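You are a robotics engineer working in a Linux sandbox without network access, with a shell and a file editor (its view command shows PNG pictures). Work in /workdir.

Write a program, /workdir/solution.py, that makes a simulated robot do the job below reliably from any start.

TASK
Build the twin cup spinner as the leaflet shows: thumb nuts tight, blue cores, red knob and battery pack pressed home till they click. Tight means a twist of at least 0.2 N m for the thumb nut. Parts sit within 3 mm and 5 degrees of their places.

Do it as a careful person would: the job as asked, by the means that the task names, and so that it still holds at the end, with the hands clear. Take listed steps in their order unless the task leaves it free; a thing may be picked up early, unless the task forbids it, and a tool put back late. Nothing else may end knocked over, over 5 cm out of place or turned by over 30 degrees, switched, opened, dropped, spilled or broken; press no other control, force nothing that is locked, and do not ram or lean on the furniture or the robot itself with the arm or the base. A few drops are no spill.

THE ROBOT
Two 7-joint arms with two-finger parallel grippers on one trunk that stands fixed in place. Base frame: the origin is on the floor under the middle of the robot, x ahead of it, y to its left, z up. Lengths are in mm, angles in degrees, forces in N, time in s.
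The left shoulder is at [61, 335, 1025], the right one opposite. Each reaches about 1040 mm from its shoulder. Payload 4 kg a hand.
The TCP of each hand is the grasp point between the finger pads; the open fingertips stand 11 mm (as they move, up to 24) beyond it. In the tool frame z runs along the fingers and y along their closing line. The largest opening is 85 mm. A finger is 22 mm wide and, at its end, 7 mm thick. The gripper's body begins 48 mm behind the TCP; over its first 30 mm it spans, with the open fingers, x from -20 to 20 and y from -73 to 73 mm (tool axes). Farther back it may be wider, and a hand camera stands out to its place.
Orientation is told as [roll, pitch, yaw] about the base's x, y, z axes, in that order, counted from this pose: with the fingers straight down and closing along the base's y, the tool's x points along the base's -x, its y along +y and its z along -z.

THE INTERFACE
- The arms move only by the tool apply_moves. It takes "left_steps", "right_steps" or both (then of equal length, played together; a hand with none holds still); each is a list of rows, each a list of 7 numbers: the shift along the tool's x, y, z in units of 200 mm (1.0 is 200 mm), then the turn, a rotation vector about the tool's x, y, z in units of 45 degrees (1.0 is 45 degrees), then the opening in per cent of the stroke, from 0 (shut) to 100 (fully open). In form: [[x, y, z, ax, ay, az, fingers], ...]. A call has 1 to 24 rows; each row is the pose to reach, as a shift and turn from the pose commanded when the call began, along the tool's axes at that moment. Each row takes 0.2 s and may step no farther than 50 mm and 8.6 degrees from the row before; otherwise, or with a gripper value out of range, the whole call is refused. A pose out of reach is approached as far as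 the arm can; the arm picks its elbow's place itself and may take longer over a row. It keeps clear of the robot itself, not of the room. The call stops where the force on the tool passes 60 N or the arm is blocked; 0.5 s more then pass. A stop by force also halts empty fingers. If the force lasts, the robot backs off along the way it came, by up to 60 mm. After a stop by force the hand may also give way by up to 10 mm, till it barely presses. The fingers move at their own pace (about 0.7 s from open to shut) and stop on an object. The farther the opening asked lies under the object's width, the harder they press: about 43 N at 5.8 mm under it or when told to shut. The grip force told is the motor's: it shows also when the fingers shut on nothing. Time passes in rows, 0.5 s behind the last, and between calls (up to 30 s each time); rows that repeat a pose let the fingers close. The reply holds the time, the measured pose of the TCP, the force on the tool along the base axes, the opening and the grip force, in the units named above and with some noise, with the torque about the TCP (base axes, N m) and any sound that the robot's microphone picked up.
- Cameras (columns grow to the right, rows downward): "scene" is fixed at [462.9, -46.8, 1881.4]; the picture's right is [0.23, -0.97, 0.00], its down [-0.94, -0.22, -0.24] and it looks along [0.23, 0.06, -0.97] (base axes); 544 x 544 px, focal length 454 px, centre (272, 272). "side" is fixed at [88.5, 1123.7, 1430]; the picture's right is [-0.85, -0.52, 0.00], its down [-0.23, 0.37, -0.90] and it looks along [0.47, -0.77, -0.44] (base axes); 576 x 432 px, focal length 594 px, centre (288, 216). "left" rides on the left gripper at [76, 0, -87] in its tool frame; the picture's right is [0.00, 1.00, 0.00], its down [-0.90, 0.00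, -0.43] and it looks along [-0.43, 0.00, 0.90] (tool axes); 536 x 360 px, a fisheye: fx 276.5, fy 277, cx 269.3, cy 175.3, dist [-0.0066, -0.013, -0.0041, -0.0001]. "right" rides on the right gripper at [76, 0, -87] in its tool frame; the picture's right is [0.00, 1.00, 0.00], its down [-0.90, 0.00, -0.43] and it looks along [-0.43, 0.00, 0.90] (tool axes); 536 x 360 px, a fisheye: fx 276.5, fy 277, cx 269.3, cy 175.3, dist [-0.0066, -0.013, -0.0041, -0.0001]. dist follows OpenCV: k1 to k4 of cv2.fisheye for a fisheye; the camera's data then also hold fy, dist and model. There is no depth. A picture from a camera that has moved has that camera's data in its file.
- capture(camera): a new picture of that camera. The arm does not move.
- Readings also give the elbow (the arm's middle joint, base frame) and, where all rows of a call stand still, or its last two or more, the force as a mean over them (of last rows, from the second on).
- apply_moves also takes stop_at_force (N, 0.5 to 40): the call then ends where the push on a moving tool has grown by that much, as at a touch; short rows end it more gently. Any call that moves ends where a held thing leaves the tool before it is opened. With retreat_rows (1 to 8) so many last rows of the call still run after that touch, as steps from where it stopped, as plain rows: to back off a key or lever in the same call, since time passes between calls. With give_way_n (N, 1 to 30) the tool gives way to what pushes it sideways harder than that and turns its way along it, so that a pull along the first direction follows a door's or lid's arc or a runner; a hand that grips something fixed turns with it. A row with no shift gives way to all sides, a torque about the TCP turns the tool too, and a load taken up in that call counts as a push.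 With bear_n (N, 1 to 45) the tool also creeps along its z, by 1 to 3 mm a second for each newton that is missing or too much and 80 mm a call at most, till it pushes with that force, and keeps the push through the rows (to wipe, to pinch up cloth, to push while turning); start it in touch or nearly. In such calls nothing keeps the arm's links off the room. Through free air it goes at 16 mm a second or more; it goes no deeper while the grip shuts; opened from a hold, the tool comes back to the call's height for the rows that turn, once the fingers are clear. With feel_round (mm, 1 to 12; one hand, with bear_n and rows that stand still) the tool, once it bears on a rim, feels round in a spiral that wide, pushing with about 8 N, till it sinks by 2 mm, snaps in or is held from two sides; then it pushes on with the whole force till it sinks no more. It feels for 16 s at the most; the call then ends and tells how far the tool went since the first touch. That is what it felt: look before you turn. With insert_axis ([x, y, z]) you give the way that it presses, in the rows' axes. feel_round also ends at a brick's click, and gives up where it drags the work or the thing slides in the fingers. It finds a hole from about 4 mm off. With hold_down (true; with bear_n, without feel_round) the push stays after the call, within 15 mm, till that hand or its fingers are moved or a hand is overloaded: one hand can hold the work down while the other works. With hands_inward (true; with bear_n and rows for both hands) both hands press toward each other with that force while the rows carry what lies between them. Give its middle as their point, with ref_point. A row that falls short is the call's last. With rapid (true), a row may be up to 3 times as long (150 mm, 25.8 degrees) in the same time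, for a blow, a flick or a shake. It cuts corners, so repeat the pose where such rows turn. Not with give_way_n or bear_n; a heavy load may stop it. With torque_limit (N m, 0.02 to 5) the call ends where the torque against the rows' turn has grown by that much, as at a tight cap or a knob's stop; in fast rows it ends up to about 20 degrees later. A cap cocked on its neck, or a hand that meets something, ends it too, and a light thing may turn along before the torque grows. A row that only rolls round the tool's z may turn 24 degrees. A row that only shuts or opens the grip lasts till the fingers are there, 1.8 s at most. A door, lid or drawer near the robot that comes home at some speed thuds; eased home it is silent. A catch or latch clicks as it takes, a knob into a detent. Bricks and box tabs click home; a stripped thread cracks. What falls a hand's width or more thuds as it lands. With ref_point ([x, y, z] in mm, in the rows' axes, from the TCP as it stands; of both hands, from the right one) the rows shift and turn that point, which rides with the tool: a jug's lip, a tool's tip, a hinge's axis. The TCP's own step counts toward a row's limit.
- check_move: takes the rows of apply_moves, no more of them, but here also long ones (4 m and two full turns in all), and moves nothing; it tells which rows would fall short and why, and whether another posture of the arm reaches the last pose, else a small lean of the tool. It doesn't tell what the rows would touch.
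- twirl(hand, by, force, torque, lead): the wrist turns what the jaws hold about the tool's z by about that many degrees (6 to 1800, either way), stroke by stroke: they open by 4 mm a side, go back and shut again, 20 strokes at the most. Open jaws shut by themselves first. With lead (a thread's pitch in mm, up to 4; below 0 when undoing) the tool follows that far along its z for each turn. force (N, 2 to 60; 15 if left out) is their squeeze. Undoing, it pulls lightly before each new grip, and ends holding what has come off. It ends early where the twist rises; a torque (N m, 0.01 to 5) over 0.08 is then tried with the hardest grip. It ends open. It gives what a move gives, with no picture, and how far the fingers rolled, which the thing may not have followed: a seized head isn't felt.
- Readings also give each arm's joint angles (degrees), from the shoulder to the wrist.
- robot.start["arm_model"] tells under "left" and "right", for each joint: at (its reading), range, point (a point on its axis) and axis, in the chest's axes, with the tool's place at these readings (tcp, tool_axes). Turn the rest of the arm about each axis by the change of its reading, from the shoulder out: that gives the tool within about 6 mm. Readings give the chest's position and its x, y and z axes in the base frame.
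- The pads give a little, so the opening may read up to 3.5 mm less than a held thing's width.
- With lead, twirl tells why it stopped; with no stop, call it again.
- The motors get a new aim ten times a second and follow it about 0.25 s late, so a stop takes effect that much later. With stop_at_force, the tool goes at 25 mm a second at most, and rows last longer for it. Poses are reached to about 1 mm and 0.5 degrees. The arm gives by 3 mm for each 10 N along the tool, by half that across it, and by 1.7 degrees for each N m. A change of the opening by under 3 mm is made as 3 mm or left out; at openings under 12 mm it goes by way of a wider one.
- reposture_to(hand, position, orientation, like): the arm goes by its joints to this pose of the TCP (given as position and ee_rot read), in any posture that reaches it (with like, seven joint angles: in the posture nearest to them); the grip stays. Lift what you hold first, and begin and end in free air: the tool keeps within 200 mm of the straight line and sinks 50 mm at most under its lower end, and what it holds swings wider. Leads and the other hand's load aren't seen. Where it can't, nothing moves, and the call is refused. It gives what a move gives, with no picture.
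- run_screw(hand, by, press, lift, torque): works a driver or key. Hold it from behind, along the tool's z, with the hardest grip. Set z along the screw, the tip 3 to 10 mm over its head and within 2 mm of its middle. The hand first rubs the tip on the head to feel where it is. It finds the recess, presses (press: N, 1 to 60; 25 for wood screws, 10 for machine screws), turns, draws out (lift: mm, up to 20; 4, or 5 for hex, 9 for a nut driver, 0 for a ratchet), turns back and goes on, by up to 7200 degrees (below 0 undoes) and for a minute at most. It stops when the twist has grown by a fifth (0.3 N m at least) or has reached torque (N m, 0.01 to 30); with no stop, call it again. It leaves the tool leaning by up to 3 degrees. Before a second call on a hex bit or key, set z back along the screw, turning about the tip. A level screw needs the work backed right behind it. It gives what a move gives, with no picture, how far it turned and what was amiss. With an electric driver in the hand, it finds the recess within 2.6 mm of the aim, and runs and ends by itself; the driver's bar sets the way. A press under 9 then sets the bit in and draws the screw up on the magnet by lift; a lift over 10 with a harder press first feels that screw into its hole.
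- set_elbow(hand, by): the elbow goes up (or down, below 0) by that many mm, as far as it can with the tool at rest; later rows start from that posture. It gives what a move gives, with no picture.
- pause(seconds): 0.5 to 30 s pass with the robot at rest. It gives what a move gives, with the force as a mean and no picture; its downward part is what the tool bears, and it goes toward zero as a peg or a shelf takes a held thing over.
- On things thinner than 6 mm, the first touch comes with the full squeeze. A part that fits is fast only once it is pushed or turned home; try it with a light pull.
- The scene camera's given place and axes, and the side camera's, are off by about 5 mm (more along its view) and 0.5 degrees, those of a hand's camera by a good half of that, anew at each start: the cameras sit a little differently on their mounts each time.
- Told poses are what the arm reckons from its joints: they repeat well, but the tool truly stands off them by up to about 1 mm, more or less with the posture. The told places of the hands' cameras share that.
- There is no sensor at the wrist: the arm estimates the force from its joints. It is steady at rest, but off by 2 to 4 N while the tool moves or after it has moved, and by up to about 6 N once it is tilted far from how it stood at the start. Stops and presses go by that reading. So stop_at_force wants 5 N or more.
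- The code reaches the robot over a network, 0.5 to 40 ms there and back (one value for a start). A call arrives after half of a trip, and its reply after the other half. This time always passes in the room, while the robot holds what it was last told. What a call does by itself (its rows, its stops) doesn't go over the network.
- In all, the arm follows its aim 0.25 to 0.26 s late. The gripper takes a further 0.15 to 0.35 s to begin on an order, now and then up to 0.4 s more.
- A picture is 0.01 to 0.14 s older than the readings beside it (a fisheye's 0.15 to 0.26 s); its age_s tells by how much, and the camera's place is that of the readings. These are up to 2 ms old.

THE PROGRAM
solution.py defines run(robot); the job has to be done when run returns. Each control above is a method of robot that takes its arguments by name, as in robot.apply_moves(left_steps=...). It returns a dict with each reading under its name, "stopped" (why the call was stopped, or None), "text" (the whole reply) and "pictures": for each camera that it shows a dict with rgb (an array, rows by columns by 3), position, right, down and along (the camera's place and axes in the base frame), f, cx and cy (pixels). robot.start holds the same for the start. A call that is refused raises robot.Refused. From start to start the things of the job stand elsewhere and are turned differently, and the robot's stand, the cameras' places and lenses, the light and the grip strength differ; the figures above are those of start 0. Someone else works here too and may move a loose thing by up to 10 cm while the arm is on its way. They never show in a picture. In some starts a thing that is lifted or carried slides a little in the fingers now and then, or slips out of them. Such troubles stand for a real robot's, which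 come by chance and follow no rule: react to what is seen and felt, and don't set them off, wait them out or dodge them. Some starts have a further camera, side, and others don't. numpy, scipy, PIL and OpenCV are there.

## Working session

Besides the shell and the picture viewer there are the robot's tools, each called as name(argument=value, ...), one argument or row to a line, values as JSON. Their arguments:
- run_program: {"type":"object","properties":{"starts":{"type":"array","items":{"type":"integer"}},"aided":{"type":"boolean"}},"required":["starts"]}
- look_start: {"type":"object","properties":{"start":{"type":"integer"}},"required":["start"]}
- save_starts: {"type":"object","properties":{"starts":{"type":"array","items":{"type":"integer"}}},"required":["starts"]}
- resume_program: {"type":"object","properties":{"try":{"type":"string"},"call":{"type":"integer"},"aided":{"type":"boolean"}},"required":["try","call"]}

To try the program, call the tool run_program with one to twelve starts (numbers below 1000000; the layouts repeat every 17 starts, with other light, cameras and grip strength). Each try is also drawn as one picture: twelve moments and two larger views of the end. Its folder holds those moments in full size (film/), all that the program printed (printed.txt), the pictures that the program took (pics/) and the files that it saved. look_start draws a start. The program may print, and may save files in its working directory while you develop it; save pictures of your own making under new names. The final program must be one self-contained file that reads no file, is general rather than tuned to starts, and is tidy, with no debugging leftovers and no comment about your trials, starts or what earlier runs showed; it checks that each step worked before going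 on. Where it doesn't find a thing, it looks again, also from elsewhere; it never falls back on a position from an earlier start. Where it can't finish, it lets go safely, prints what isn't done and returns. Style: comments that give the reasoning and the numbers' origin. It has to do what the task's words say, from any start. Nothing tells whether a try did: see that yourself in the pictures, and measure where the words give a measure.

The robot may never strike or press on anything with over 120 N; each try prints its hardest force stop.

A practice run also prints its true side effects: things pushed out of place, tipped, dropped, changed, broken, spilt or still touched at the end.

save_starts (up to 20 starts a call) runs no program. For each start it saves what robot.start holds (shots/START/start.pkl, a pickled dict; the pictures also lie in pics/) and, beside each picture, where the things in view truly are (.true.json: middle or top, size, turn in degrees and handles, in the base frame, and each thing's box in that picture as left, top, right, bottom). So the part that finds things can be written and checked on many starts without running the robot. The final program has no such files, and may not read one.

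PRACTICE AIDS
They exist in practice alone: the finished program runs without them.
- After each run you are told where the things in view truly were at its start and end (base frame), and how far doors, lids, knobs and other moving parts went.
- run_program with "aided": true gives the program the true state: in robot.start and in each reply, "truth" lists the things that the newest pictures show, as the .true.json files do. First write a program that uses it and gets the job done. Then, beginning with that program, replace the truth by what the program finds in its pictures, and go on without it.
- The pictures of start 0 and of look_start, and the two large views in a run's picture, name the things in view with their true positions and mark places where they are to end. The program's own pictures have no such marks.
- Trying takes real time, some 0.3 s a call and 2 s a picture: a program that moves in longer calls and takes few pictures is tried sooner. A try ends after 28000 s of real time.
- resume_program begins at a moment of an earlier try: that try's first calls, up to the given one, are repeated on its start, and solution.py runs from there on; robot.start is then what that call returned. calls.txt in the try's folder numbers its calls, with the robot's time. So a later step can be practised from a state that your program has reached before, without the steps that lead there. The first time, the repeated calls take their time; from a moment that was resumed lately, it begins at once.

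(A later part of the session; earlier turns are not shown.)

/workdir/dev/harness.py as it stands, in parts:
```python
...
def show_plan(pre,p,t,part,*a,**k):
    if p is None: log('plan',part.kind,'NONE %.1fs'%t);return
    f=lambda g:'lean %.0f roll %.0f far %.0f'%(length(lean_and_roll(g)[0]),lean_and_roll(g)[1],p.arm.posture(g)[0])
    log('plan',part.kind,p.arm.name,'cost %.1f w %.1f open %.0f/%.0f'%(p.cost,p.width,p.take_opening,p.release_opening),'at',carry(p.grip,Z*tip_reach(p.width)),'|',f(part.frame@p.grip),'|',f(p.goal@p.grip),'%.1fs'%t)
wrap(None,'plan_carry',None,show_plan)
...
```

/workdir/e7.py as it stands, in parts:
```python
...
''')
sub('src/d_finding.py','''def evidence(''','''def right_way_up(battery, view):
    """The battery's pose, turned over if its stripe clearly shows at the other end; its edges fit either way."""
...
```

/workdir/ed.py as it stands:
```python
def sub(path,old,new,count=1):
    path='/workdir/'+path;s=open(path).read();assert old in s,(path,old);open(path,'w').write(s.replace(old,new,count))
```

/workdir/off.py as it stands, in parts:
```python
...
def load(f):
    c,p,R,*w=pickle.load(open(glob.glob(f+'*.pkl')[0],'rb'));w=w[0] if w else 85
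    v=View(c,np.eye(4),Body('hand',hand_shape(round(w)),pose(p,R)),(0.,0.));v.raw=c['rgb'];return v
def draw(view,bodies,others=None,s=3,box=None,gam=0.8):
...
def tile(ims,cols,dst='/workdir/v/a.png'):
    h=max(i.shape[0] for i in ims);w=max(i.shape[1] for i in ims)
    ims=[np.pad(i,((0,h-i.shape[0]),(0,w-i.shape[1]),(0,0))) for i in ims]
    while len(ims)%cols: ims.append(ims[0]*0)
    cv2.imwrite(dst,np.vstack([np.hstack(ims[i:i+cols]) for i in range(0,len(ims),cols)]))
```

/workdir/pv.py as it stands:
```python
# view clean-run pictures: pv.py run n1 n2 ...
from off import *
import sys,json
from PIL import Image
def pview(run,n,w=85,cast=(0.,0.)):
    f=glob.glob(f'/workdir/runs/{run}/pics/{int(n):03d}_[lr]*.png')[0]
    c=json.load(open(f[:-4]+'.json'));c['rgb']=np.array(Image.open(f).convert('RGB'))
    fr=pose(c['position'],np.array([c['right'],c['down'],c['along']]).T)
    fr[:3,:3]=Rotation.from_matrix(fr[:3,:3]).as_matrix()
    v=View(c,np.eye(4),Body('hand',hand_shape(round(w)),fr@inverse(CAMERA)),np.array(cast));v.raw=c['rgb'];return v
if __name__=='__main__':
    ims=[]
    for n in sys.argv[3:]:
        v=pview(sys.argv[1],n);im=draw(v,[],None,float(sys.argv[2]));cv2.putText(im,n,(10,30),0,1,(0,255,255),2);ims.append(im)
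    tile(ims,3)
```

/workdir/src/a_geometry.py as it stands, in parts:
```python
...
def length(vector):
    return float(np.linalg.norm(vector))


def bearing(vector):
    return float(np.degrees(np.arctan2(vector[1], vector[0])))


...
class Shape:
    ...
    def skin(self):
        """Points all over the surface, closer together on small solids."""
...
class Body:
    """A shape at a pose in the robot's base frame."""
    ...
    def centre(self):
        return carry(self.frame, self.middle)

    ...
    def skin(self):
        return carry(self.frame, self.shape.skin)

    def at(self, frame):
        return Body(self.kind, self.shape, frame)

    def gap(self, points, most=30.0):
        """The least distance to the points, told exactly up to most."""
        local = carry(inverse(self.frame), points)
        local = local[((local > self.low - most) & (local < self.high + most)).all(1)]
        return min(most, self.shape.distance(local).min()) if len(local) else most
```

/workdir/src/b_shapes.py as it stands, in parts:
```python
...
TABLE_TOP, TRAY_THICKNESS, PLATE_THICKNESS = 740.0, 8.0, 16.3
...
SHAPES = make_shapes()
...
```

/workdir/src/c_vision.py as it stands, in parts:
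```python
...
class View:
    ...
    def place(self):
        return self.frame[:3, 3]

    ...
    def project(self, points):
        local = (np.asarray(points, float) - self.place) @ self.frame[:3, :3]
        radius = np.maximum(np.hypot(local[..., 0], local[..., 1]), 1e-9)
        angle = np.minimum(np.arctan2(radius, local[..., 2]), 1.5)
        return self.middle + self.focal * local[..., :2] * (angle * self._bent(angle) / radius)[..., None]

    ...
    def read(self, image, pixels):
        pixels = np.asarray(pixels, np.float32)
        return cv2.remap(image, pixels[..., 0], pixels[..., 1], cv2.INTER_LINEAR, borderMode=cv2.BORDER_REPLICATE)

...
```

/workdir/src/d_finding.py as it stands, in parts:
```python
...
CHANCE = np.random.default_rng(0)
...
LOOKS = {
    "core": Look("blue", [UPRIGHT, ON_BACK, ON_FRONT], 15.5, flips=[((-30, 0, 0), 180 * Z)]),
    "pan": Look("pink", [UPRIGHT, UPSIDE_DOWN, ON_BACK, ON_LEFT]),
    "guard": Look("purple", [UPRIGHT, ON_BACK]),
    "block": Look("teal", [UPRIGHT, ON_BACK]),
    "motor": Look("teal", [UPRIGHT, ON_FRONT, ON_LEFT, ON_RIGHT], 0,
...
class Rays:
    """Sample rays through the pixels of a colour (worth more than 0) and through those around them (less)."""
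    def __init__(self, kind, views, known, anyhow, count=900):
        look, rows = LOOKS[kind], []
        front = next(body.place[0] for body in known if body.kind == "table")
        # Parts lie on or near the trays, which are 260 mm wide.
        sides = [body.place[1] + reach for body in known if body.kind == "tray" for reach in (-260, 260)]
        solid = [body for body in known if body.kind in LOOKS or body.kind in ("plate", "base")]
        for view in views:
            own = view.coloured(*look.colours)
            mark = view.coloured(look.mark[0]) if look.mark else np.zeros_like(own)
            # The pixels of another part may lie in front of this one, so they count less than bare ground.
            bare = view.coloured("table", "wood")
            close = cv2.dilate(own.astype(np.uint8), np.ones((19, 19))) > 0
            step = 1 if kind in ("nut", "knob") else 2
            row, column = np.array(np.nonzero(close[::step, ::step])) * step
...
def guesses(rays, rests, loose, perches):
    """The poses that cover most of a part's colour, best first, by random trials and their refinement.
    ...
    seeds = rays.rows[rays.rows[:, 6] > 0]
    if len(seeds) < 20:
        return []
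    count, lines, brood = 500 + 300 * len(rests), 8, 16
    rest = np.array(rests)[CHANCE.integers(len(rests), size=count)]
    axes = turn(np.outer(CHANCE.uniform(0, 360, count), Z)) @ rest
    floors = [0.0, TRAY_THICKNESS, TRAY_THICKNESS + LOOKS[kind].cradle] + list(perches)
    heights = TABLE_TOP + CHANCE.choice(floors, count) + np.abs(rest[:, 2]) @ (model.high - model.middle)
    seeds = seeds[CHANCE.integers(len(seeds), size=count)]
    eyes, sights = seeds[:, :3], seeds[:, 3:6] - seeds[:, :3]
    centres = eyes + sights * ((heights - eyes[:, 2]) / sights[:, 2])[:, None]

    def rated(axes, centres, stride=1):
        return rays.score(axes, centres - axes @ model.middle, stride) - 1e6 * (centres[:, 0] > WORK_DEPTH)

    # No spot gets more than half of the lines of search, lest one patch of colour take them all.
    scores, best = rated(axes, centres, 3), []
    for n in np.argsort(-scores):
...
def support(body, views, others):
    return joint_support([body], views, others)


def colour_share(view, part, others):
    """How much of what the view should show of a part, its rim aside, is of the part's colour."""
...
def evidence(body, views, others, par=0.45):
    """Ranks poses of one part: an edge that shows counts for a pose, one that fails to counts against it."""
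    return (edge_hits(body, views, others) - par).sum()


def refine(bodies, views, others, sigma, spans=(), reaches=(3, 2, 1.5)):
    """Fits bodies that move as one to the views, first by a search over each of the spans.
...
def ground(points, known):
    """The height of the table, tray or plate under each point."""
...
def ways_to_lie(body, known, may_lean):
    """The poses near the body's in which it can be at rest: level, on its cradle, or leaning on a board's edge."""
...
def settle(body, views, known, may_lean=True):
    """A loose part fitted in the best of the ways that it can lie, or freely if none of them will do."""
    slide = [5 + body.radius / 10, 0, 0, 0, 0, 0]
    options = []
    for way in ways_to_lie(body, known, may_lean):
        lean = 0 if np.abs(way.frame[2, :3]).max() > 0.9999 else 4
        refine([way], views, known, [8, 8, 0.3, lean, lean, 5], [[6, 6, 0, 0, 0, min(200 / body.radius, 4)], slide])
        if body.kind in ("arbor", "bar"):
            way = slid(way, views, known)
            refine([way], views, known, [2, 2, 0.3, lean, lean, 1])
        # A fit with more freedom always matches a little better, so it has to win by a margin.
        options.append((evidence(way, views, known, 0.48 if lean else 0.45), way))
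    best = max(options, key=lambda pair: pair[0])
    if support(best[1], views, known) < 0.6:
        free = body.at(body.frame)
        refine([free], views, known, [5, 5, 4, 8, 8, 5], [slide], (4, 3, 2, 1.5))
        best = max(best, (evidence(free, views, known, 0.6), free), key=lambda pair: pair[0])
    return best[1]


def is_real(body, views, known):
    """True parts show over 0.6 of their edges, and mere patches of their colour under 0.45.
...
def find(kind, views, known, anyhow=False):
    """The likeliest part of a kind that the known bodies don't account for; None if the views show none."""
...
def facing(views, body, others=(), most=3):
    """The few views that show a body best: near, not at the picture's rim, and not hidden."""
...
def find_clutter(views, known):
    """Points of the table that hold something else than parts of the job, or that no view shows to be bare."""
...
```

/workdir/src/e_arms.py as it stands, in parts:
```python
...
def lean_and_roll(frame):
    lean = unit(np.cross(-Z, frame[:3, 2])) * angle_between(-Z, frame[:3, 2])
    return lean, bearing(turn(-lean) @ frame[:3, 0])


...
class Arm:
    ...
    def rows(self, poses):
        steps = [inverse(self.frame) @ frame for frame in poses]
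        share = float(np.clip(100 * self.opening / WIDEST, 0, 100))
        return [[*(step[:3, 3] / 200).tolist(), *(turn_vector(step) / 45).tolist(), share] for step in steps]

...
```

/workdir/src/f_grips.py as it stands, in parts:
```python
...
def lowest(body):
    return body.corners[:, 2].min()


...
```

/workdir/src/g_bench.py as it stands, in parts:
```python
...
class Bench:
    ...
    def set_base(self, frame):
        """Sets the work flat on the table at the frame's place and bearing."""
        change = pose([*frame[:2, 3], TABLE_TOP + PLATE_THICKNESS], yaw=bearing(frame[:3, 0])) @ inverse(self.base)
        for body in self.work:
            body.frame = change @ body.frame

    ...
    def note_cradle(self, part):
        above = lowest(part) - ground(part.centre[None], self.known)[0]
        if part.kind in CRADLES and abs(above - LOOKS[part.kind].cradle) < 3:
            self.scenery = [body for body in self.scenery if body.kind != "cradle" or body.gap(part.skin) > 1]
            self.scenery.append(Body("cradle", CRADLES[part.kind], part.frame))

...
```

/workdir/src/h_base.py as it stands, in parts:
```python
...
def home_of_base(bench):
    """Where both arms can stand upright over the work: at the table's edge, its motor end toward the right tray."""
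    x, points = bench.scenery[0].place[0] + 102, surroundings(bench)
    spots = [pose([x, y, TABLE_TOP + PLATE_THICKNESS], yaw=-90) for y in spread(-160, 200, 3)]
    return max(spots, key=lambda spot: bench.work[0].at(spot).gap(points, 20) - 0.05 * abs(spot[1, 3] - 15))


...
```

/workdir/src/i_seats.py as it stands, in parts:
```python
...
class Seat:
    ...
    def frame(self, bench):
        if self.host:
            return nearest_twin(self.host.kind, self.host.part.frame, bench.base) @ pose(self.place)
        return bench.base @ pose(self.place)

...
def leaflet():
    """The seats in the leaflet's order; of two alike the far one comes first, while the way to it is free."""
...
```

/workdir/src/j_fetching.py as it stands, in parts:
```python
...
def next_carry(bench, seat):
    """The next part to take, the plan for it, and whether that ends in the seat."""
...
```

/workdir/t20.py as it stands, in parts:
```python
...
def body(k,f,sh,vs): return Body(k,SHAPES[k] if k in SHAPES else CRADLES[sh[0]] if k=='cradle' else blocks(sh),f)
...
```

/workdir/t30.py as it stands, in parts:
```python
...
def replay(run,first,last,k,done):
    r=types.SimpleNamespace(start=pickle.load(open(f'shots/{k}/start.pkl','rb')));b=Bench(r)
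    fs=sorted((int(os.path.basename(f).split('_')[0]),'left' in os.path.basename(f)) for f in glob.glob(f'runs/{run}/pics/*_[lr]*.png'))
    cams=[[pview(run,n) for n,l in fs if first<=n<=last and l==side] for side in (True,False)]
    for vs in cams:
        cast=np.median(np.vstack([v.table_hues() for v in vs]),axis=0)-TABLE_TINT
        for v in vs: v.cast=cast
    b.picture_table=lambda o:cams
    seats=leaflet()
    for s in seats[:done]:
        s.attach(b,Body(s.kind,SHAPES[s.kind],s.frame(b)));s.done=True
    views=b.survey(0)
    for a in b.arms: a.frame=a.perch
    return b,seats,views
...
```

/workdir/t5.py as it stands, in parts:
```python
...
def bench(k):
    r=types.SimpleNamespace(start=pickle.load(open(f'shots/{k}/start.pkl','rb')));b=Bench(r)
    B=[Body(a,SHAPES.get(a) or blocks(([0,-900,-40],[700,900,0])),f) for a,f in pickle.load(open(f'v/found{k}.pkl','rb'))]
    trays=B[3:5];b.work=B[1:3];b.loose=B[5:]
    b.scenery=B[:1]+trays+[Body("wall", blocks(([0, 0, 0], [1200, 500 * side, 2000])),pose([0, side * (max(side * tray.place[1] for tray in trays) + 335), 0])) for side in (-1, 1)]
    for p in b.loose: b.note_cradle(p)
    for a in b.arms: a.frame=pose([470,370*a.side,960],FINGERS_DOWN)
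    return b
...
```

```bash
cd /workdir && export OMP_NUM_THREADS=1 && cat v/t41.txt; ls runs/050_start43/pics/*.png | xargs -n1 basename | sort -n | tail -14 | tr '\n' ' '; cat runs/050_start43/pics/1509_left.json; sed -n 1,60p src/c_vision.py; grep -n "def look" -A12 src/e_arms.py
```

```text
12 base [599.3   76.57 756.3 ] -90.09943900518573 [('table', array([498.,   0., 740.])), ('tray', array([ 702.63, -234.77,  748.  ])), ('tray', array([722.99, 411.69, 748.  ])), ('wall', array([  0.  , 746.69,   0.  ])), ('wall', array([  -0.  , -569.77,   -0.  ]))] 15.262271881103516
1503_right.png 1505_right.png 1509_left.png 1511_left.png 1513_left.png 1515_left.png 1517_left.png 1519_left.png 1523_right.png 1525_right.png 1527_right.png 1529_right.png 1531_right.png 1533_right.png {"position": [741.6, 451.9, 1028.9], "right": [0.006, -1.0, -0.0021], "down": [-0.9999, -0.0061, 0.0118], "along": [-0.0118, 0.002, -0.9999], "f": 276.5, "cx": 269.3, "cy": 175.3, "fy": 277.0, "dist": [-0.0066, -0.013, -0.0041, -0.0001], "model": "fisheye", "age_s": 0.185}

# ---------------------------------------------------------------- pictures and edge fitting

# Colour classes by the logarithms of red over green and blue over green, and by brightness. Each camera's cast is
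# taken out first, so that the table top reads TABLE_TINT. The limits run midway between the parts' measured hues.
TABLE_TINT = np.array([0.09, -0.16])
COLOURS = {
    "blue": lambda r, b, light: (r < -0.15) & (b > 0.22),
    "teal": lambda r, b, light: (r < -0.22) & (b < 0.12),
    "purple": lambda r, b, light: (b > 0.24) & (r > -0.12) & (b > r + 0.02),
    "pink": lambda r, b, light: (r > 0.16) & (b > 0.3 * r - 0.1) & (b < 0.8 * r) & (b > 0),
    "red": lambda r, b, light: (r > 0.42) & (b < 0.08 * r) & (b > -0.55 * r),
    "orange": lambda r, b, light: (r > 0.42) & (b < -0.7 * r) & (b > -1.9 * r) & (light > 70),
    "gold": lambda r, b, light: ((r > -0.07) & (b < -0.22 - 1.65 * r) & (light > 30)
                                 | (light > 215) & (b < -4 * r - 0.1)),
    "black": lambda r, b, light: (light < 88) & (np.abs(r) < 0.17) & (np.abs(b) < 0.17),
    "white": lambda r, b, light: (light > 105) & (np.abs(r) < 0.12) & (np.abs(b - r * 0.3) < 0.105) | (light > 246),
    "grey": lambda r, b, light: (np.abs(r) < 0.12) & (np.abs(b - r * 0.3) < 0.105),
    "wood": lambda r, b, light: (r > 0.17) & (r < 0.45) & (b < -0.22) & (b > -0.22 - 1.65 * r),
    "table": lambda r, b, light: (light > 70) & (np.abs(r - 0.08) < 0.08) & (np.abs(b + 0.17) < 0.07),
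}


# A hand camera's nominal pose in the tool's axes, from the robot's description. Views are reckoned from the tool's
# reading: the place told with a picture is off it by up to 1 mm in the base frame, which no mount could account for.
CAMERA = pose([76.3, 0, -86.7], turn(-25.5 * Y) @ turn(90 * Z))


class View:
    """One picture of a hand's camera, the camera's pose and lens, and the hand, which blocks part of it."""

    def __init__(self, picture, mount, hand, cast):
        self.told = hand.frame @ CAMERA
        self.frame = self.told @ mount
        self.hand, self.cast = hand, cast
        self.focal = np.array([picture["f"], picture["fy"]])
        self.middle = np.array([picture["cx"], picture["cy"]]) - 0.5
        self.bend = picture["dist"]
        self.rgb = cv2.GaussianBlur(np.asarray(picture["rgb"], np.float32), (0, 0), 0.5)
        self.size = np.array(self.rgb.shape[1::-1])
        red, green, blue = np.moveaxis(self.rgb, 2, 0)
        # Shadows change brightness and hardly hue, so hue counts for more in an edge's strength.
        self.channels = np.stack([(red + green + blue) / 3, red - green, (red + green) / 2 - blue], -1)

    @property
    def place(self):
        return self.frame[:3, 3]

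    def hues(self):
        smooth = cv2.GaussianBlur(self.rgb, (0, 0), 0.7) + 6
        return np.log(smooth[..., ::2] / smooth[..., 1:2])

    def coloured(self, *names):
        red, blue = np.moveaxis(self.hues() - self.cast, 2, 0)
        return np.any([COLOURS[name](red, blue, self.channels[..., 0]) for name in names], axis=0)

    def table_hues(self):
        """The hues at an even grid over the table. Its top lies midway between the white plate and the wood."""
        grid = np.stack(np.meshgrid(spread(520, 940, 8), spread(-540, 540, 8), [TABLE_TOP]), -1).reshape(-1, 3)
159:    def look(self):
160-        return View(self.robot.capture(camera=self.name)["pictures"][self.name], self.mount, self.hand(), self.cast)
161-
162-
163-def play(ways, **options):
164-    """One call with a list of poses for each arm. Tells why it was stopped, if it was."""
165-    robot = next(iter(ways)).robot
166-    reply = robot.apply_moves(**{arm.name + "_steps": arm.rows(poses) for arm, poses in ways.items()}, **options)
167-    for arm in ways:
168-        arm.read(reply)
169-    return reply["stopped"]
170-
171-
```

```bash
cd /workdir && export OMP_NUM_THREADS=1 && cat src/h_base.py | sed -n 1,50p; python3 - <<'EOF'
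import re
s=open('/workdir/t30.py').read()
s=s.replace("    seats=leaflet()\n","    seats=leaflet()\n    import t5;b.set_base(t5.home_of_base(t5.bench(k)))\n")
open('/workdir/t30.py','w').write(s)
EOF
timeout 200 python3 t30.py 050_start43 1509 1533 9 19; cat v/t41.txt
```

```text
# ---------------------------------------------------------------- drawing the base within reach

def surroundings(bench):
    return np.vstack([body.skin for body in bench.scenery + bench.loose if body.kind not in ("table", "wall")])


def home_of_base(bench):
    """Where both arms can stand upright over the work: at the table's edge, its motor end toward the right tray."""
    x, points = bench.scenery[0].place[0] + 102, surroundings(bench)
    spots = [pose([x, y, TABLE_TOP + PLATE_THICKNESS], yaw=-90) for y in spread(-160, 200, 3)]
    return max(spots, key=lambda spot: bench.work[0].at(spot).gap(points, 20) - 0.05 * abs(spot[1, 3] - 15))


def base_path(bench, goal):
    """Poses from the base's place to goal. It slides, on a curve if need be, and is lifted only over obstacles."""
    start, points = bench.base, surroundings(bench)
    shift, yaw = goal[:3, 3] - start[:3, 3], wrapped(bearing(goal[:3, 0]) - bearing(start[:3, 0]))
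    shares = spread(0, 1, 1 / (3 + max(length(shift) / 8, abs(yaw) / 3)))
    shares = (shares + (1 - np.cos(np.pi * shares)) / 2) / 2
    least, options = min(3, *(bench.work[0].at(end).gap(points) - 0.5 for end in (start, goal))), []
    for lift, bow in itertools.product((0, 13, 28, 45), (0, 15, -15, 30, -30, 50, -50)):
        path = [pose(start[:3, 3] + shift * t + Y * bow * np.sin(np.pi * t) + Z * lift,
                     yaw=bearing(start[:3, 0]) + yaw * t) for t in shares]
        heights = spread(-lift, 0, 3)[:-1]
        path = [shifted(path[0], z * Z) for z in heights] + path + [shifted(path[-1], z * Z) for z in heights[::-1]]
        options.append((min(bench.work[0].at(frame).gap(points, 4) for frame in path), path))
        if options[-1][0] >= least:
            break
    return max(options, key=lambda option: option[0])[1]


def plan_base_grips(bench, path):
    """A grip for each hand, on two studs across the base or on their nuts, that lasts along the path."""
    samples = np.array(path[::4] + path[-1:])
    room, options = Room(bench.known), {}
    for arm, x, y in itertools.product(bench.arms, BLOCK_X, (-STUD_Y, STUD_Y)):
        foot = carry(bench.base, [x, y, BAR_TOP])
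        nuts = [body for body in bench.work if body.kind == "nut" and length(foot - body.place) < 9]
        frames, widths, costs = grips("nut" if nuts else "stud")
        frames = pose([x, y, BAR_TOP if nuts else 0]) @ frames
        keep = frames[:, 2, 2] < -0.7
        frames, costs = frames[keep], costs[keep] + arm.effort(samples[:, None] @ frames[keep]).max(0)
        for end in (path[0], path[-1]):
            costs += 0.2 * arm.effort(pose(70 * Z) @ end @ frames, 7)
        clear = Room([body for body in room.bodies if body not in nuts and body.kind != "base"])
        options[arm, x, y] = list(itertools.islice(
            ((costs[n], frames[n], widths[0]) for n in np.argsort(costs)[:150:3]
             if np.isfinite(costs[n]) and clear.around(bench.base @ frames[n], widths[0] + 20) > 1.5), 14))
12 base [600.03 130.09 756.3 ] -89.63961395688821 [('table', array([502.,   0., 740.])), ('tray', array([ 703.76, -184.97,  748.  ])), ('tray', array([714.69, 469.32, 748.  ])), ('wall', array([  0.  , 804.32,   0.  ])), ('wall', array([  -0.  , -519.97,   -0.  ]))] 11.914966583251953
survey 9s base [600.03 130.09 756.3 ] y-89.6 t0.0
21.376558780670166
TROUBLE no guard is to be seen
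21.37658929824829
12 base [599.3   76.57 756.3 ] -90.09943900518573 [('table', array([498.,   0., 740.])), ('tray', array([ 702.63, -234.77,  748.  ])), ('tray', array([722.99, 411.69, 748.  ])), ('wall', array([  0.  , 746.69,   0.  ])), ('wall', array([  -0.  , -569.77,   -0.  ]))] 15.262271881103516
core [735.14 351.93 790.96] [-0.  0.  1.] 6 0.81
core [721.44 471.32 790.88] [0. 0. 1.] 7 0.78
guard [ 829.1  -418.2   792.04] [-0. -0.  1.] -180 0.83
motor [ 603.25 -367.31  790.75] [-0. -0.  1.] -147 0.7
gear [ 628.   -137.24  795.56] [0. 0. 1.] 0 0.7
gear [ 628.18 -201.57  795.48] [-0. -0.  1.] 1 0.69
battery [ 544.6  -251.34  764.26] [ 1. -0.  0.] -6 0.89
knob [ 562.97 -174.41  755.75] [0. 0. 1.] 14 0.87
nut [760.9  435.3  749.62] [ 0.02 -0.    1.  ] -120 0.81
48.40657901763916
TROUBLE no grip on the nut serves
48.935194969177246
```

```bash
cd /workdir && export OMP_NUM_THREADS=1 && grep -n '"nut"' -B1 -A3 src/b_shapes.py | head -40; cat > t31.py <<'EOF'
from t30 import *
b,seats,views=replay('050_start41',705,729,7,11)
W,S,L,C=pickle.load(open('v/state_050_start41.pkl','rb'))
b.loose=[Body(k,SHAPES[k],f) for k,f in L];nut=b.loose.pop()
for p in b.loose: b.note_cradle(p)
pickle.dump([(v.frame,v.cast) for v in views],open('v/views41.pkl','wb'))
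near=facing(views,nut,b.known)
print('lowest',lowest(nut),'middle',nut.middle)
ims=[]
for name,n in (('found',nut),('up',settle(nut,near,b.known)),('flip',settle(nut.at(nut.frame@LOOKS['nut'].flips[0]),near,b.known))):
    print(name,n.centre,n.frame[2,:3],lowest(n),support(n,near,b.known),evidence(n,near,b.known),is_real(n,near,b.known))
for w in (nut,nut.at(nut.frame@LOOKS['nut'].flips[0])):
  for way in ways_to_lie(w,b.known,True):
    refine([way],near,b.known,[8,8,.3,0,0,5],[[6,6,0,0,0,4],[6,0,0,0,0,0]])
    print(' way',way.centre,way.frame[2,:3],lowest(way),support(way,near,b.known),evidence(way,near,b.known))
    for v in near:
        c=v.project(way.centre[None])[0];ims.append(draw(v,[way],b.known,6,[c[0]-35,c[1]-30,c[0]+35,c[1]+30]))
tile(ims,len(near))
EOF
python3 t31.py
```

```text
64-        s["arbor"].rod(0, [x - thickness / 2, 0, 0], thickness, 11.75)
65:    s["nut"].rod(2, [0, 0, 0], 4, 6.5, rims=(0,))
66:    s["nut"].rod(2, [0, 0, 4], 9.9, 12.8)
67-    s["gear"].rod(0, [0, 0, 0], 9.9, 31.4)
68-    s["gear"].rod(0, [9.9, 0, 0], 14.1, 12.95)
69-    for end in (0, 1):
70:        s["nut"].ring(2, [0, 0, 13.9 * end], 3.0)
71-        s["gear"].ring(0, [24 * end, 0, 0], 8.05)
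72-    s["core"].rod(0, [-54.3, 0, 0], 52.2, 27.95)
73-    for x, radius in ((0, 26), (-59.9, 23.4)):
--
106-}
107:ROUND = {"arbor": 0, "gear": 0, "core": 0, "nut": 2, "knob": 2, "stud": 2}  # the axis that each is round about
108-TWOFOLD = ("pan", "block", "bar", "battery", "guard", "tray")  # the same after half a turn about z
109-WIDEST = 85.1
110-
lowest 742.5569405868407 middle [0.   0.   6.95]
found [760.9  435.3  749.62] [ 0.02 -0.    1.  ] 742.5569405868407 0.8098103160564827 79.16016637186137 True
up [761.12 435.37 749.36] [-0.02 -0.02  1.  ] 742.2069659864742 0.7939035019844833 64.47091985125354 True
flip [760.56 434.87 754.76] [-0.  0. -1.] 747.8072728499557 0.7325811626480838 75.94077763790943 True
 way [760.64 433.91 754.92] [-0. -0.  1.] 747.9721395760323 0.5667097909642007 26.941958192840133
 way [760.56 434.87 754.76] [-0.  0. -1.] 747.8072728499557 0.7325811626480838 75.94077763790943
```

View /workdir/v/a.png

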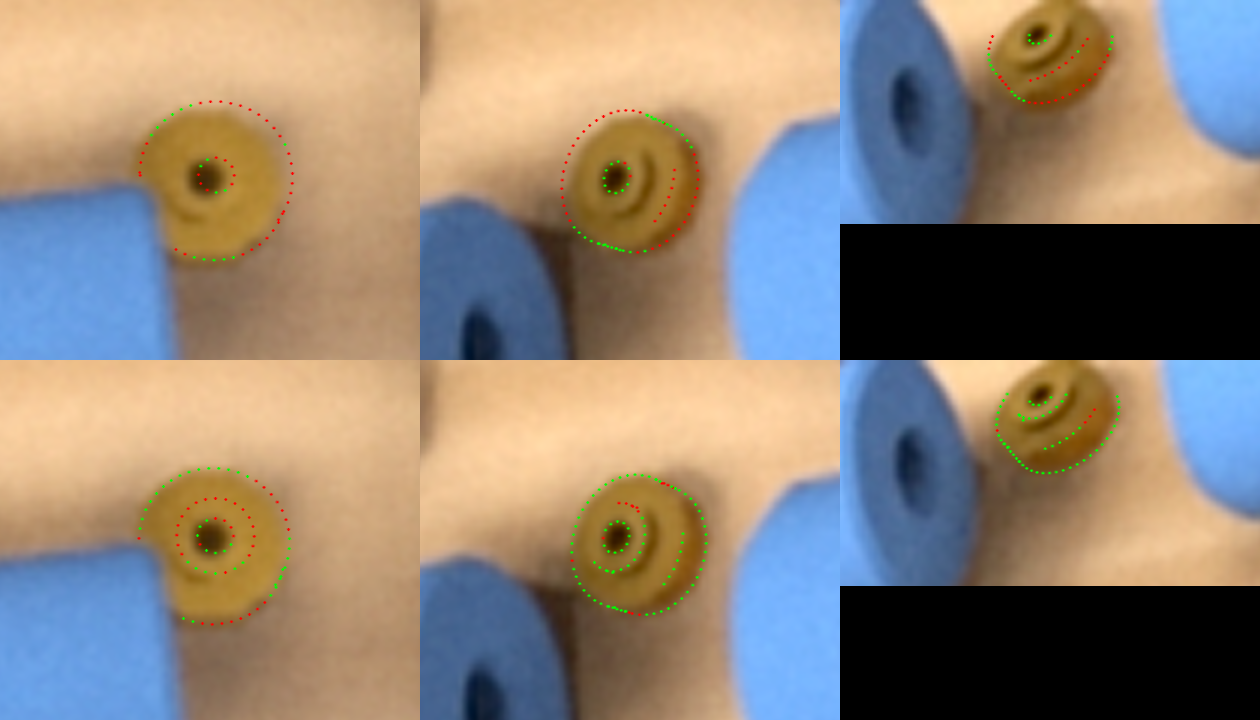

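```bash
cd /workdir && export OMP_NUM_THREADS=1 && cat > /tmp/e.py <<'EOF'
from ed import sub
sub('src/d_finding.py','''        best = max(best, (evidence(free, views, known, 0.6), free), key=lambda pair: pair[0])
''','''        # An upright nut sunk by its 4 mm hub looks like one that lies hub up; but nothing is inside the ground.
        if all(board.gap(free.skin) > -3 for board in known if board.kind in ("table", "tray", "plate")):
            best = max(best, (evidence(free, views, known, 0.6), free), key=lambda pair: pair[0])
''')
sub('src/d_finding.py','''        # Parts lie on or near the trays, which are 260 mm wide.
        sides = [body.place[1] + reach for body in known if body.kind == "tray" for reach in (-260, 260)]
''','''        # Parts lie on or near the trays, which are 260 mm wide; a fallen one may be as far out as the table's end.
        reach = 375 if anyhow else 260
        sides = [body.place[1] + side * reach for body in known if body.kind == "tray" for side in (-1, 1)]
''')
EOF
PYTHONPATH=.:$PYTHONPATH python3 /tmp/e.py; (timeout 250 python3 t30.py 050_start41 705 729 7 11 > v/t41.txt 2>&1 &) ; timeout 200 python3 t30.py 050_start43 1509 1533 9 19; python3 pv.py 050_start43 1 1523 1525 1533 1531; sleep 25; cat v/t41.txt
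```

```text
12 base [600.03 130.09 756.3 ] -89.63961395688821 [('table', array([502.,   0., 740.])), ('tray', array([ 703.76, -184.97,  748.  ])), ('tray', array([714.69, 469.32, 748.  ])), ('wall', array([  0.  , 804.32,   0.  ])), ('wall', array([  -0.  , -519.97,   -0.  ]))] 9.55309510231018
survey 8s base [600.03 130.09 756.3 ] y-89.6 t0.0
18.00776219367981
TROUBLE no guard is to be seen
18.007795095443726
12 base [599.3   76.56 756.3 ] -90.09924619262445 [('table', array([498.,   0., 740.])), ('tray', array([ 702.62, -234.78,  748.  ])), ('tray', array([722.98, 411.69, 748.  ])), ('wall', array([  0.  , 746.69,   0.  ])), ('wall', array([  -0.  , -569.78,   -0.  ]))] 8.936811923980713
survey 25s base [599.3   76.56 756.3 ] y-90.1 t0.0 
   core [738.42 322.17 790.97] y-83.7 t0.0 
   core [724.99 441.56 790.89] y-83.2 t0.0 
   guard [ 829.09 -418.2   739.54] y-90.0 t0.0 
   motor [ 594.36 -353.74  748.14] y123.3 t0.0 
   gear [ 628.02 -189.59  795.48] y-89.3 t0.0 
   gear [ 627.9  -125.26  795.56] y-89.5 t0.0 
   battery [ 542.51 -271.04  764.27] y-87.6 t90.0 
   knob [ 562.97 -174.41  748.09] y42.6 t0.0 
   nut [761.36 435.45 742.4 ] y150.4 t2.0
core [735.13 351.94 790.97] [-0.  0.  1.] 6 0.81
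core [721.43 471.3  790.89] [0. 0. 1.] 7 0.78
guard [ 829.09 -418.2   792.04] [-0.  0.  1.] 0 0.83
motor [ 603.25 -367.28  790.74] [-0. -0.  1.] -147 0.7
gear [ 628.18 -201.59  795.48] [-0. -0.  1.] 1 0.69
gear [ 628.01 -137.26  795.56] [ 0. -0.  1.] 0 0.71
battery [ 544.6  -251.35  764.27] [ 1. -0.  0.] -6 0.89
knob [ 562.97 -174.41  755.74] [ 0. -0.  1.] 133 0.86
nut [761.13 435.39 749.35] [-0.02 -0.02  1.  ] -120 0.8
33.7268500328064
nut left 4.686744790664539 True [523.22  31.69 824.5 ]
34.147929668426514
```

View /workdir/v/a.png

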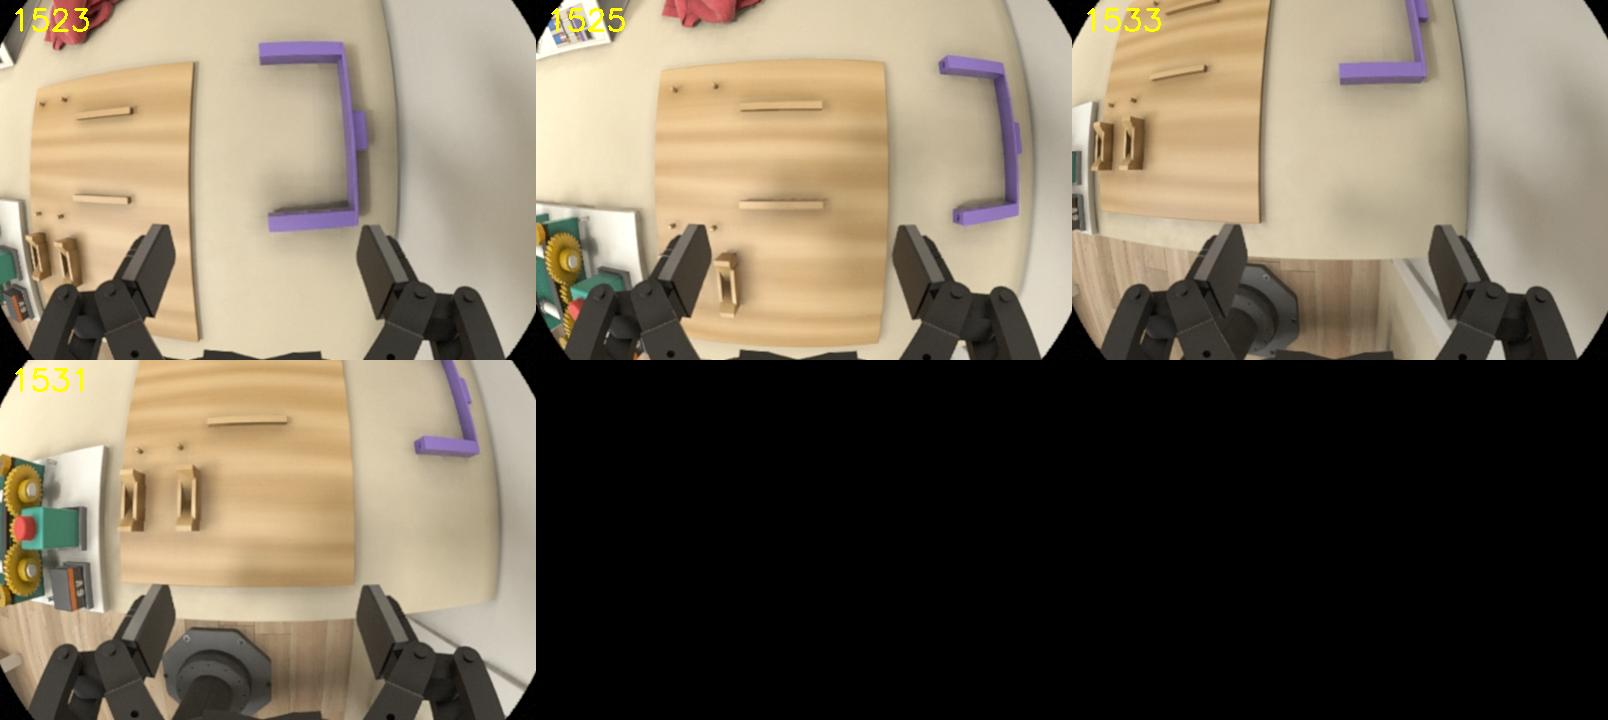

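```bash
cd /workdir && export OMP_NUM_THREADS=1 && cat > /tmp/e.py <<'EOF'
from ed import sub
sub('src/d_finding.py','''        if all(board.gap(free.skin) > -3 for board in known if board.kind in ("table", "tray", "plate")):
''','''        if free.skin[:, 2].min() > ground(free.skin, known).min() - 3:
''')
EOF
PYTHONPATH=.:$PYTHONPATH python3 /tmp/e.py; (timeout 250 python3 t30.py 050_start41 705 729 7 11 > v/t41.txt 2>&1 &) ; grep -n '"guard"' -A3 src/b_shapes.py | head -30; cat > t32.py <<'EOF'
from t30 import *
b,seats,views=replay('050_start43',1509,1533,9,19)
known=b.known;ims=[]
rays=Rays('guard',views,known,True);print(len(rays.rows),(rays.rows[:,6]>0).sum())
op=guesses(rays,LOOKS['guard'].rests,True,PLATE_THICKNESS+np.array([0,20,45,70]))
for s,g in op[:4]:
    near=facing(views,g,known);n=settle(g,near,known)
    print(round(s),g.centre,g.frame[2,:3],'->',n.centre,n.frame[2,:3],support(n,near,known),is_real(n,near,known),[round(colour_share(v,n,known),2) for v in near])
    ims+=[draw(near[0],[g],known,1.3),draw(near[0],[n],known,1.3)]
tile(ims,2)
EOF
python3 t32.py; cat v/t41.txt
```

```text
44:    s["guard"].box([-12.9, -95.8, 86.2], [12.9, 95.8, 89.4], False)
45:    s["guard"].box([-6.7, -19.6, 89.4], [6.7, 19.6, 105])
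46:    s["guard"].prism(mirrored([(80, 86.2), (80, 0), (95.8, 0), (95.8, 89.4)], -12.9), X * 25.8)
47-    for side in (-1, 1):
48-        for x in BLOCK_X:
49-            s["base"].rod(2, [x, side * STUD_Y, 0], STUD_TOP - 1.7, 2.85, rims=(1,))
--
59:        s["guard"].box([-12.9, side * 80, 0], [12.9, side * 95.8, 89.4], False)
60-    s["arbor"].rod(0, [-110.2, 0, 0], 220.4, 7.9, rims=(1,))
61-    s["arbor"].rod(0, [-112.8, 0, 0], 3, 6.2, False)
62-    s["arbor"].ring(0, [-112.8, 0, 0], 6.2)
--
108:TWOFOLD = ("pan", "block", "bar", "battery", "guard", "tray")  # the same after half a turn about z
109-WIDEST = 85.1
110-
111-
900 450
896 [ 726.15 -444.33  760.83] [ 0.99 -0.05 -0.16] -> [ 739.54 -448.76  752.88] [ 1.  0. -0.] 0.252784110422423 False [np.float64(0.23), np.float64(0.61), np.float64(0.41)]
737 [ 858.65 -509.47  750.59] [0.97 0.18 0.19] -> [ 867.88 -507.54  752.89] [1. 0. 0.] 0.21610117305977777 False [np.float64(0.44), np.float64(0.06)]
735 [ 713.41 -529.86  756.52] [ 0.99 -0.01 -0.14] -> [ 718.   -525.56  752.89] [ 1.  0. -0.] 0.22036760027278118 False [np.float64(0.68), np.float64(0.58), np.float64(0.05)]
715 [ 725.62 -438.09  757.69] [ 0.98 -0.22 -0.03] -> [ 736.52 -446.46  752.92] [1. 0. 0.] 0.16316732652906474 False [np.float64(0.24), np.float64(0.42), np.float64(0.63)]
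12 base [599.3   76.56 756.3 ] -90.09924619262445 [('table', array([498.,   0., 740.])), ('tray', array([ 702.62, -234.78,  748.  ])), ('tray', array([722.98, 411.69, 748.  ])), ('wall', array([  0.  , 746.69,   0.  ])), ('wall', array([  -0.  , -569.78,   -0.  ]))] 11.045467138290405
```

View /workdir/v/a.png

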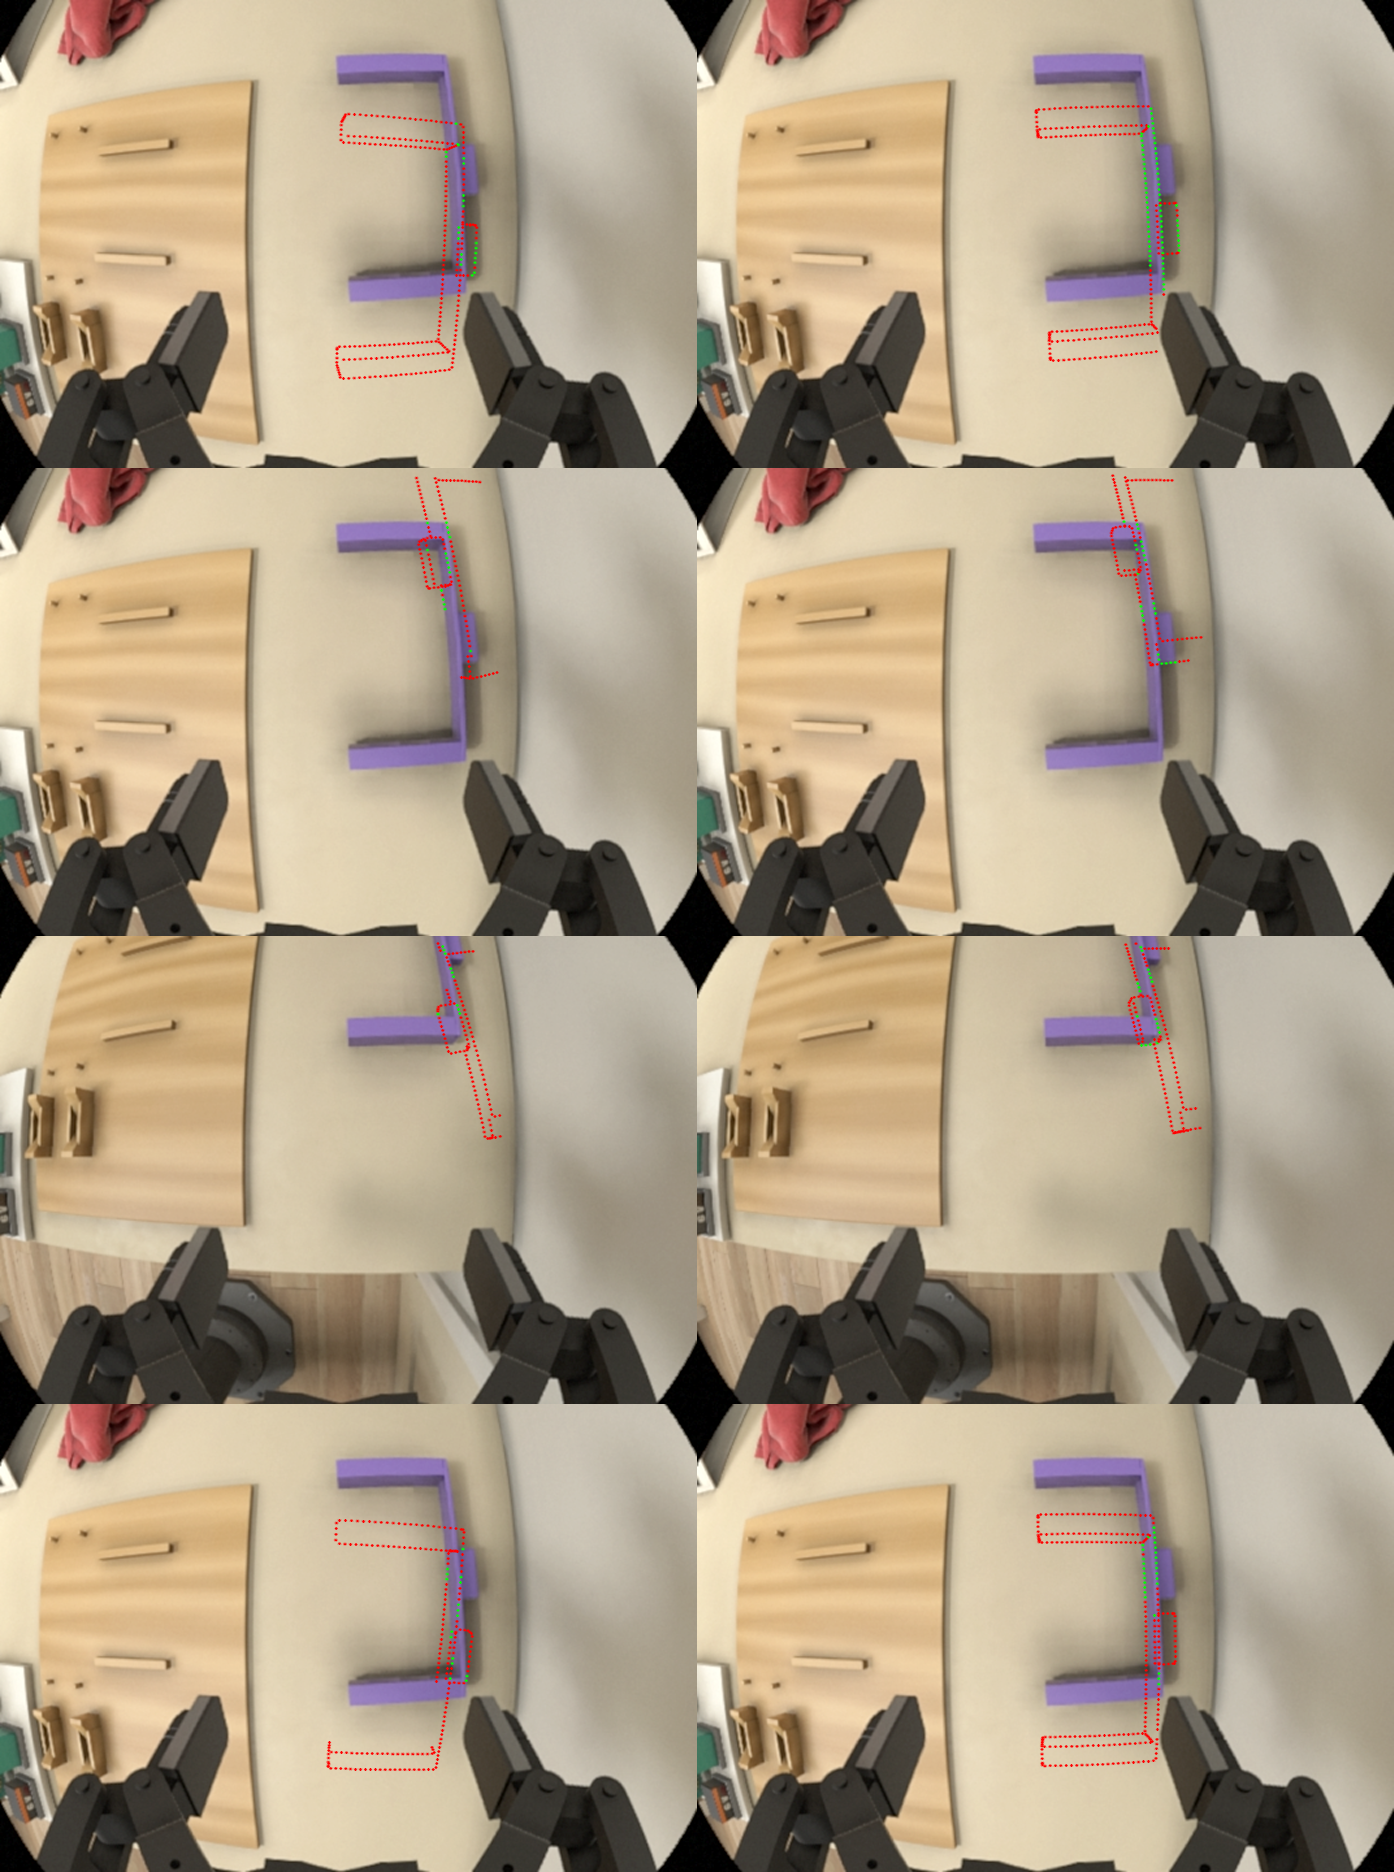

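```bash
cd /workdir && export OMP_NUM_THREADS=1 && cat v/t41.txt | tail -14; cat > /tmp/e.py <<'EOF'
from ed import sub
sub('src/d_finding.py','''    seeds = seeds[CHANCE.integers(len(seeds), size=count)]
''','''    # A fallen guard is a frame round an empty middle, so its trials aim between several rays of its colour.
    pooled = 6 if kind == "guard" and loose else 1
    seeds = seeds[CHANCE.integers(len(seeds), size=(count, pooled))].mean(1)
''')
EOF
PYTHONPATH=.:$PYTHONPATH python3 /tmp/e.py; cat > t32.py <<'EOF'
from t30 import *
b,seats,views=replay('050_start43',*map(int,sys.argv[1:3]),9,19)
known=b.known
for k in range(5):
    t=time.time();n=find('guard',views,known,True)
    print(n and (n.centre,n.frame[2,:3],round(bearing(n.frame[:3,2])),round(support(n,n.views,known),2)),round(time.time()-t),flush=True)
    if n: g=n
b.loose=[g];b.clutter=find_clutter(views,b.known);s=seats[-1]
f=lambda g:'%.0f/%.0f'%(length(lean_and_roll(g)[0]),lean_and_roll(g)[1])
try:
    for _ in range(6):
        p,plan,final=next_carry(b,s);print(final,p.kind,plan.goal[:3,3],plan.goal[2,:3],plan.arm.name,plan.cost,f(p.frame@plan.grip),(p.frame@plan.grip)[:3,3],f(plan.goal@plan.grip),flush=True)
        p.frame=plan.goal;plan.arm.frame=plan.goal@plan.grip
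        if final: break
except Trouble as e: print('TROUBLE',e)
EOF
(python3 t32.py 1481 1505 > v/t43b.txt 2>&1 &); python3 t32.py 1509 1533; cat v/t43b.txt
```

```text
12 base [599.3   76.56 756.3 ] -90.09924619262445 [('table', array([498.,   0., 740.])), ('tray', array([ 702.62, -234.78,  748.  ])), ('tray', array([722.98, 411.69, 748.  ])), ('wall', array([  0.  , 746.69,   0.  ])), ('wall', array([  -0.  , -569.78,   -0.  ]))] 11.045467138290405
(array([ 785.95, -445.98,  752.66]), array([ 1.,  0., -0.]), -87, np.float64(0.78)) 1
(array([ 785.95, -445.98,  752.67]), array([ 1.,  0., -0.]), -87, np.float64(0.77)) 2
(array([ 785.95, -445.98,  752.67]), array([ 1.,  0., -0.]), -87, np.float64(0.78)) 1
(array([ 785.95, -445.98,  752.67]), array([ 1.,  0., -0.]), -87, np.float64(0.78)) 1
(array([ 785.95, -445.98,  752.67]), array([ 1.,  0., -0.]), -87, np.float64(0.78)) 1
False guard [685.04 -55.5  760.9 ] [1. 0. 0.] right 4.242946928847384 0/93 [ 697.14 -433.87  772.13] 0/90
False guard [ 637.36 -120.    748.  ] [0. 0. 1.] right 12.204738445734186 40/90 [ 597.14 -105.58  778.87] 50/120
True guard [600.51  54.69 756.3 ] [0. 0. 1.] right 0.7189278517251473 0/30 [ 637.36 -120.    863.99] 0/0
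(array([ 785.85, -446.23,  753.45]), array([ 1., -0.,  0.]), -87, np.float64(0.85)) 1
(array([ 785.85, -446.22,  753.45]), array([ 1., -0.,  0.]), -87, np.float64(0.85)) 1
(array([ 785.85, -446.24,  753.46]), array([ 1., -0.,  0.]), -87, np.float64(0.85)) 1
(array([ 785.85, -446.23,  753.45]), array([ 1., -0.,  0.]), -87, np.float64(0.85)) 1
(array([ 785.85, -446.23,  753.46]), array([ 1., -0.,  0.]), -87, np.float64(0.85)) 1
False guard [686.08 -55.5  760.9 ] [1. 0. 0.] right 4.241935421047938 0/93 [ 697.06 -434.03  772.91] 0/90
False guard [ 638.72 -120.    748.  ] [0. 0. 1.] right 12.198972825762013 40/90 [ 598.18 -105.58  778.87] 50/120
True guard [600.17  54.85 756.3 ] [ 0. -0.  1.] right 0.71933573994694 0/30 [ 638.72 -120.    863.99] 0/0
```

```bash
cd /workdir && export OMP_NUM_THREADS=1 && sleep 10; cat v/t41.txt | tail -14; ps aux | grep t30 | head -3
```

```text
   knob [ 562.97 -174.41  748.09] y42.6 t0.0 
   nut [760.55 434.91 761.7 ] y150.4 t180.0
core [735.13 351.94 790.97] [-0.  0.  1.] 6 0.81
core [721.43 471.3  790.89] [0. 0. 1.] 7 0.78
guard [ 829.09 -418.2   792.04] [-0.  0.  1.] 0 0.83
motor [ 603.25 -367.28  790.74] [-0. -0.  1.] -147 0.7
gear [ 628.18 -201.59  795.48] [-0. -0.  1.] 1 0.69
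gear [ 628.01 -137.26  795.56] [ 0. -0.  1.] 0 0.71
battery [ 544.6  -251.35  764.27] [ 1. -0.  0.] -6 0.89
knob [ 562.97 -174.41  755.74] [ 0. -0.  1.] 133 0.86
nut [760.55 434.91 754.75] [-0.  0. -1.] 60 0.73
49.05740571022034
TROUBLE no grip on the nut serves
52.719533920288086
agent    13257  0.0  0.0   4320  2644 ?        S    22:56   0:00 grep t30
```

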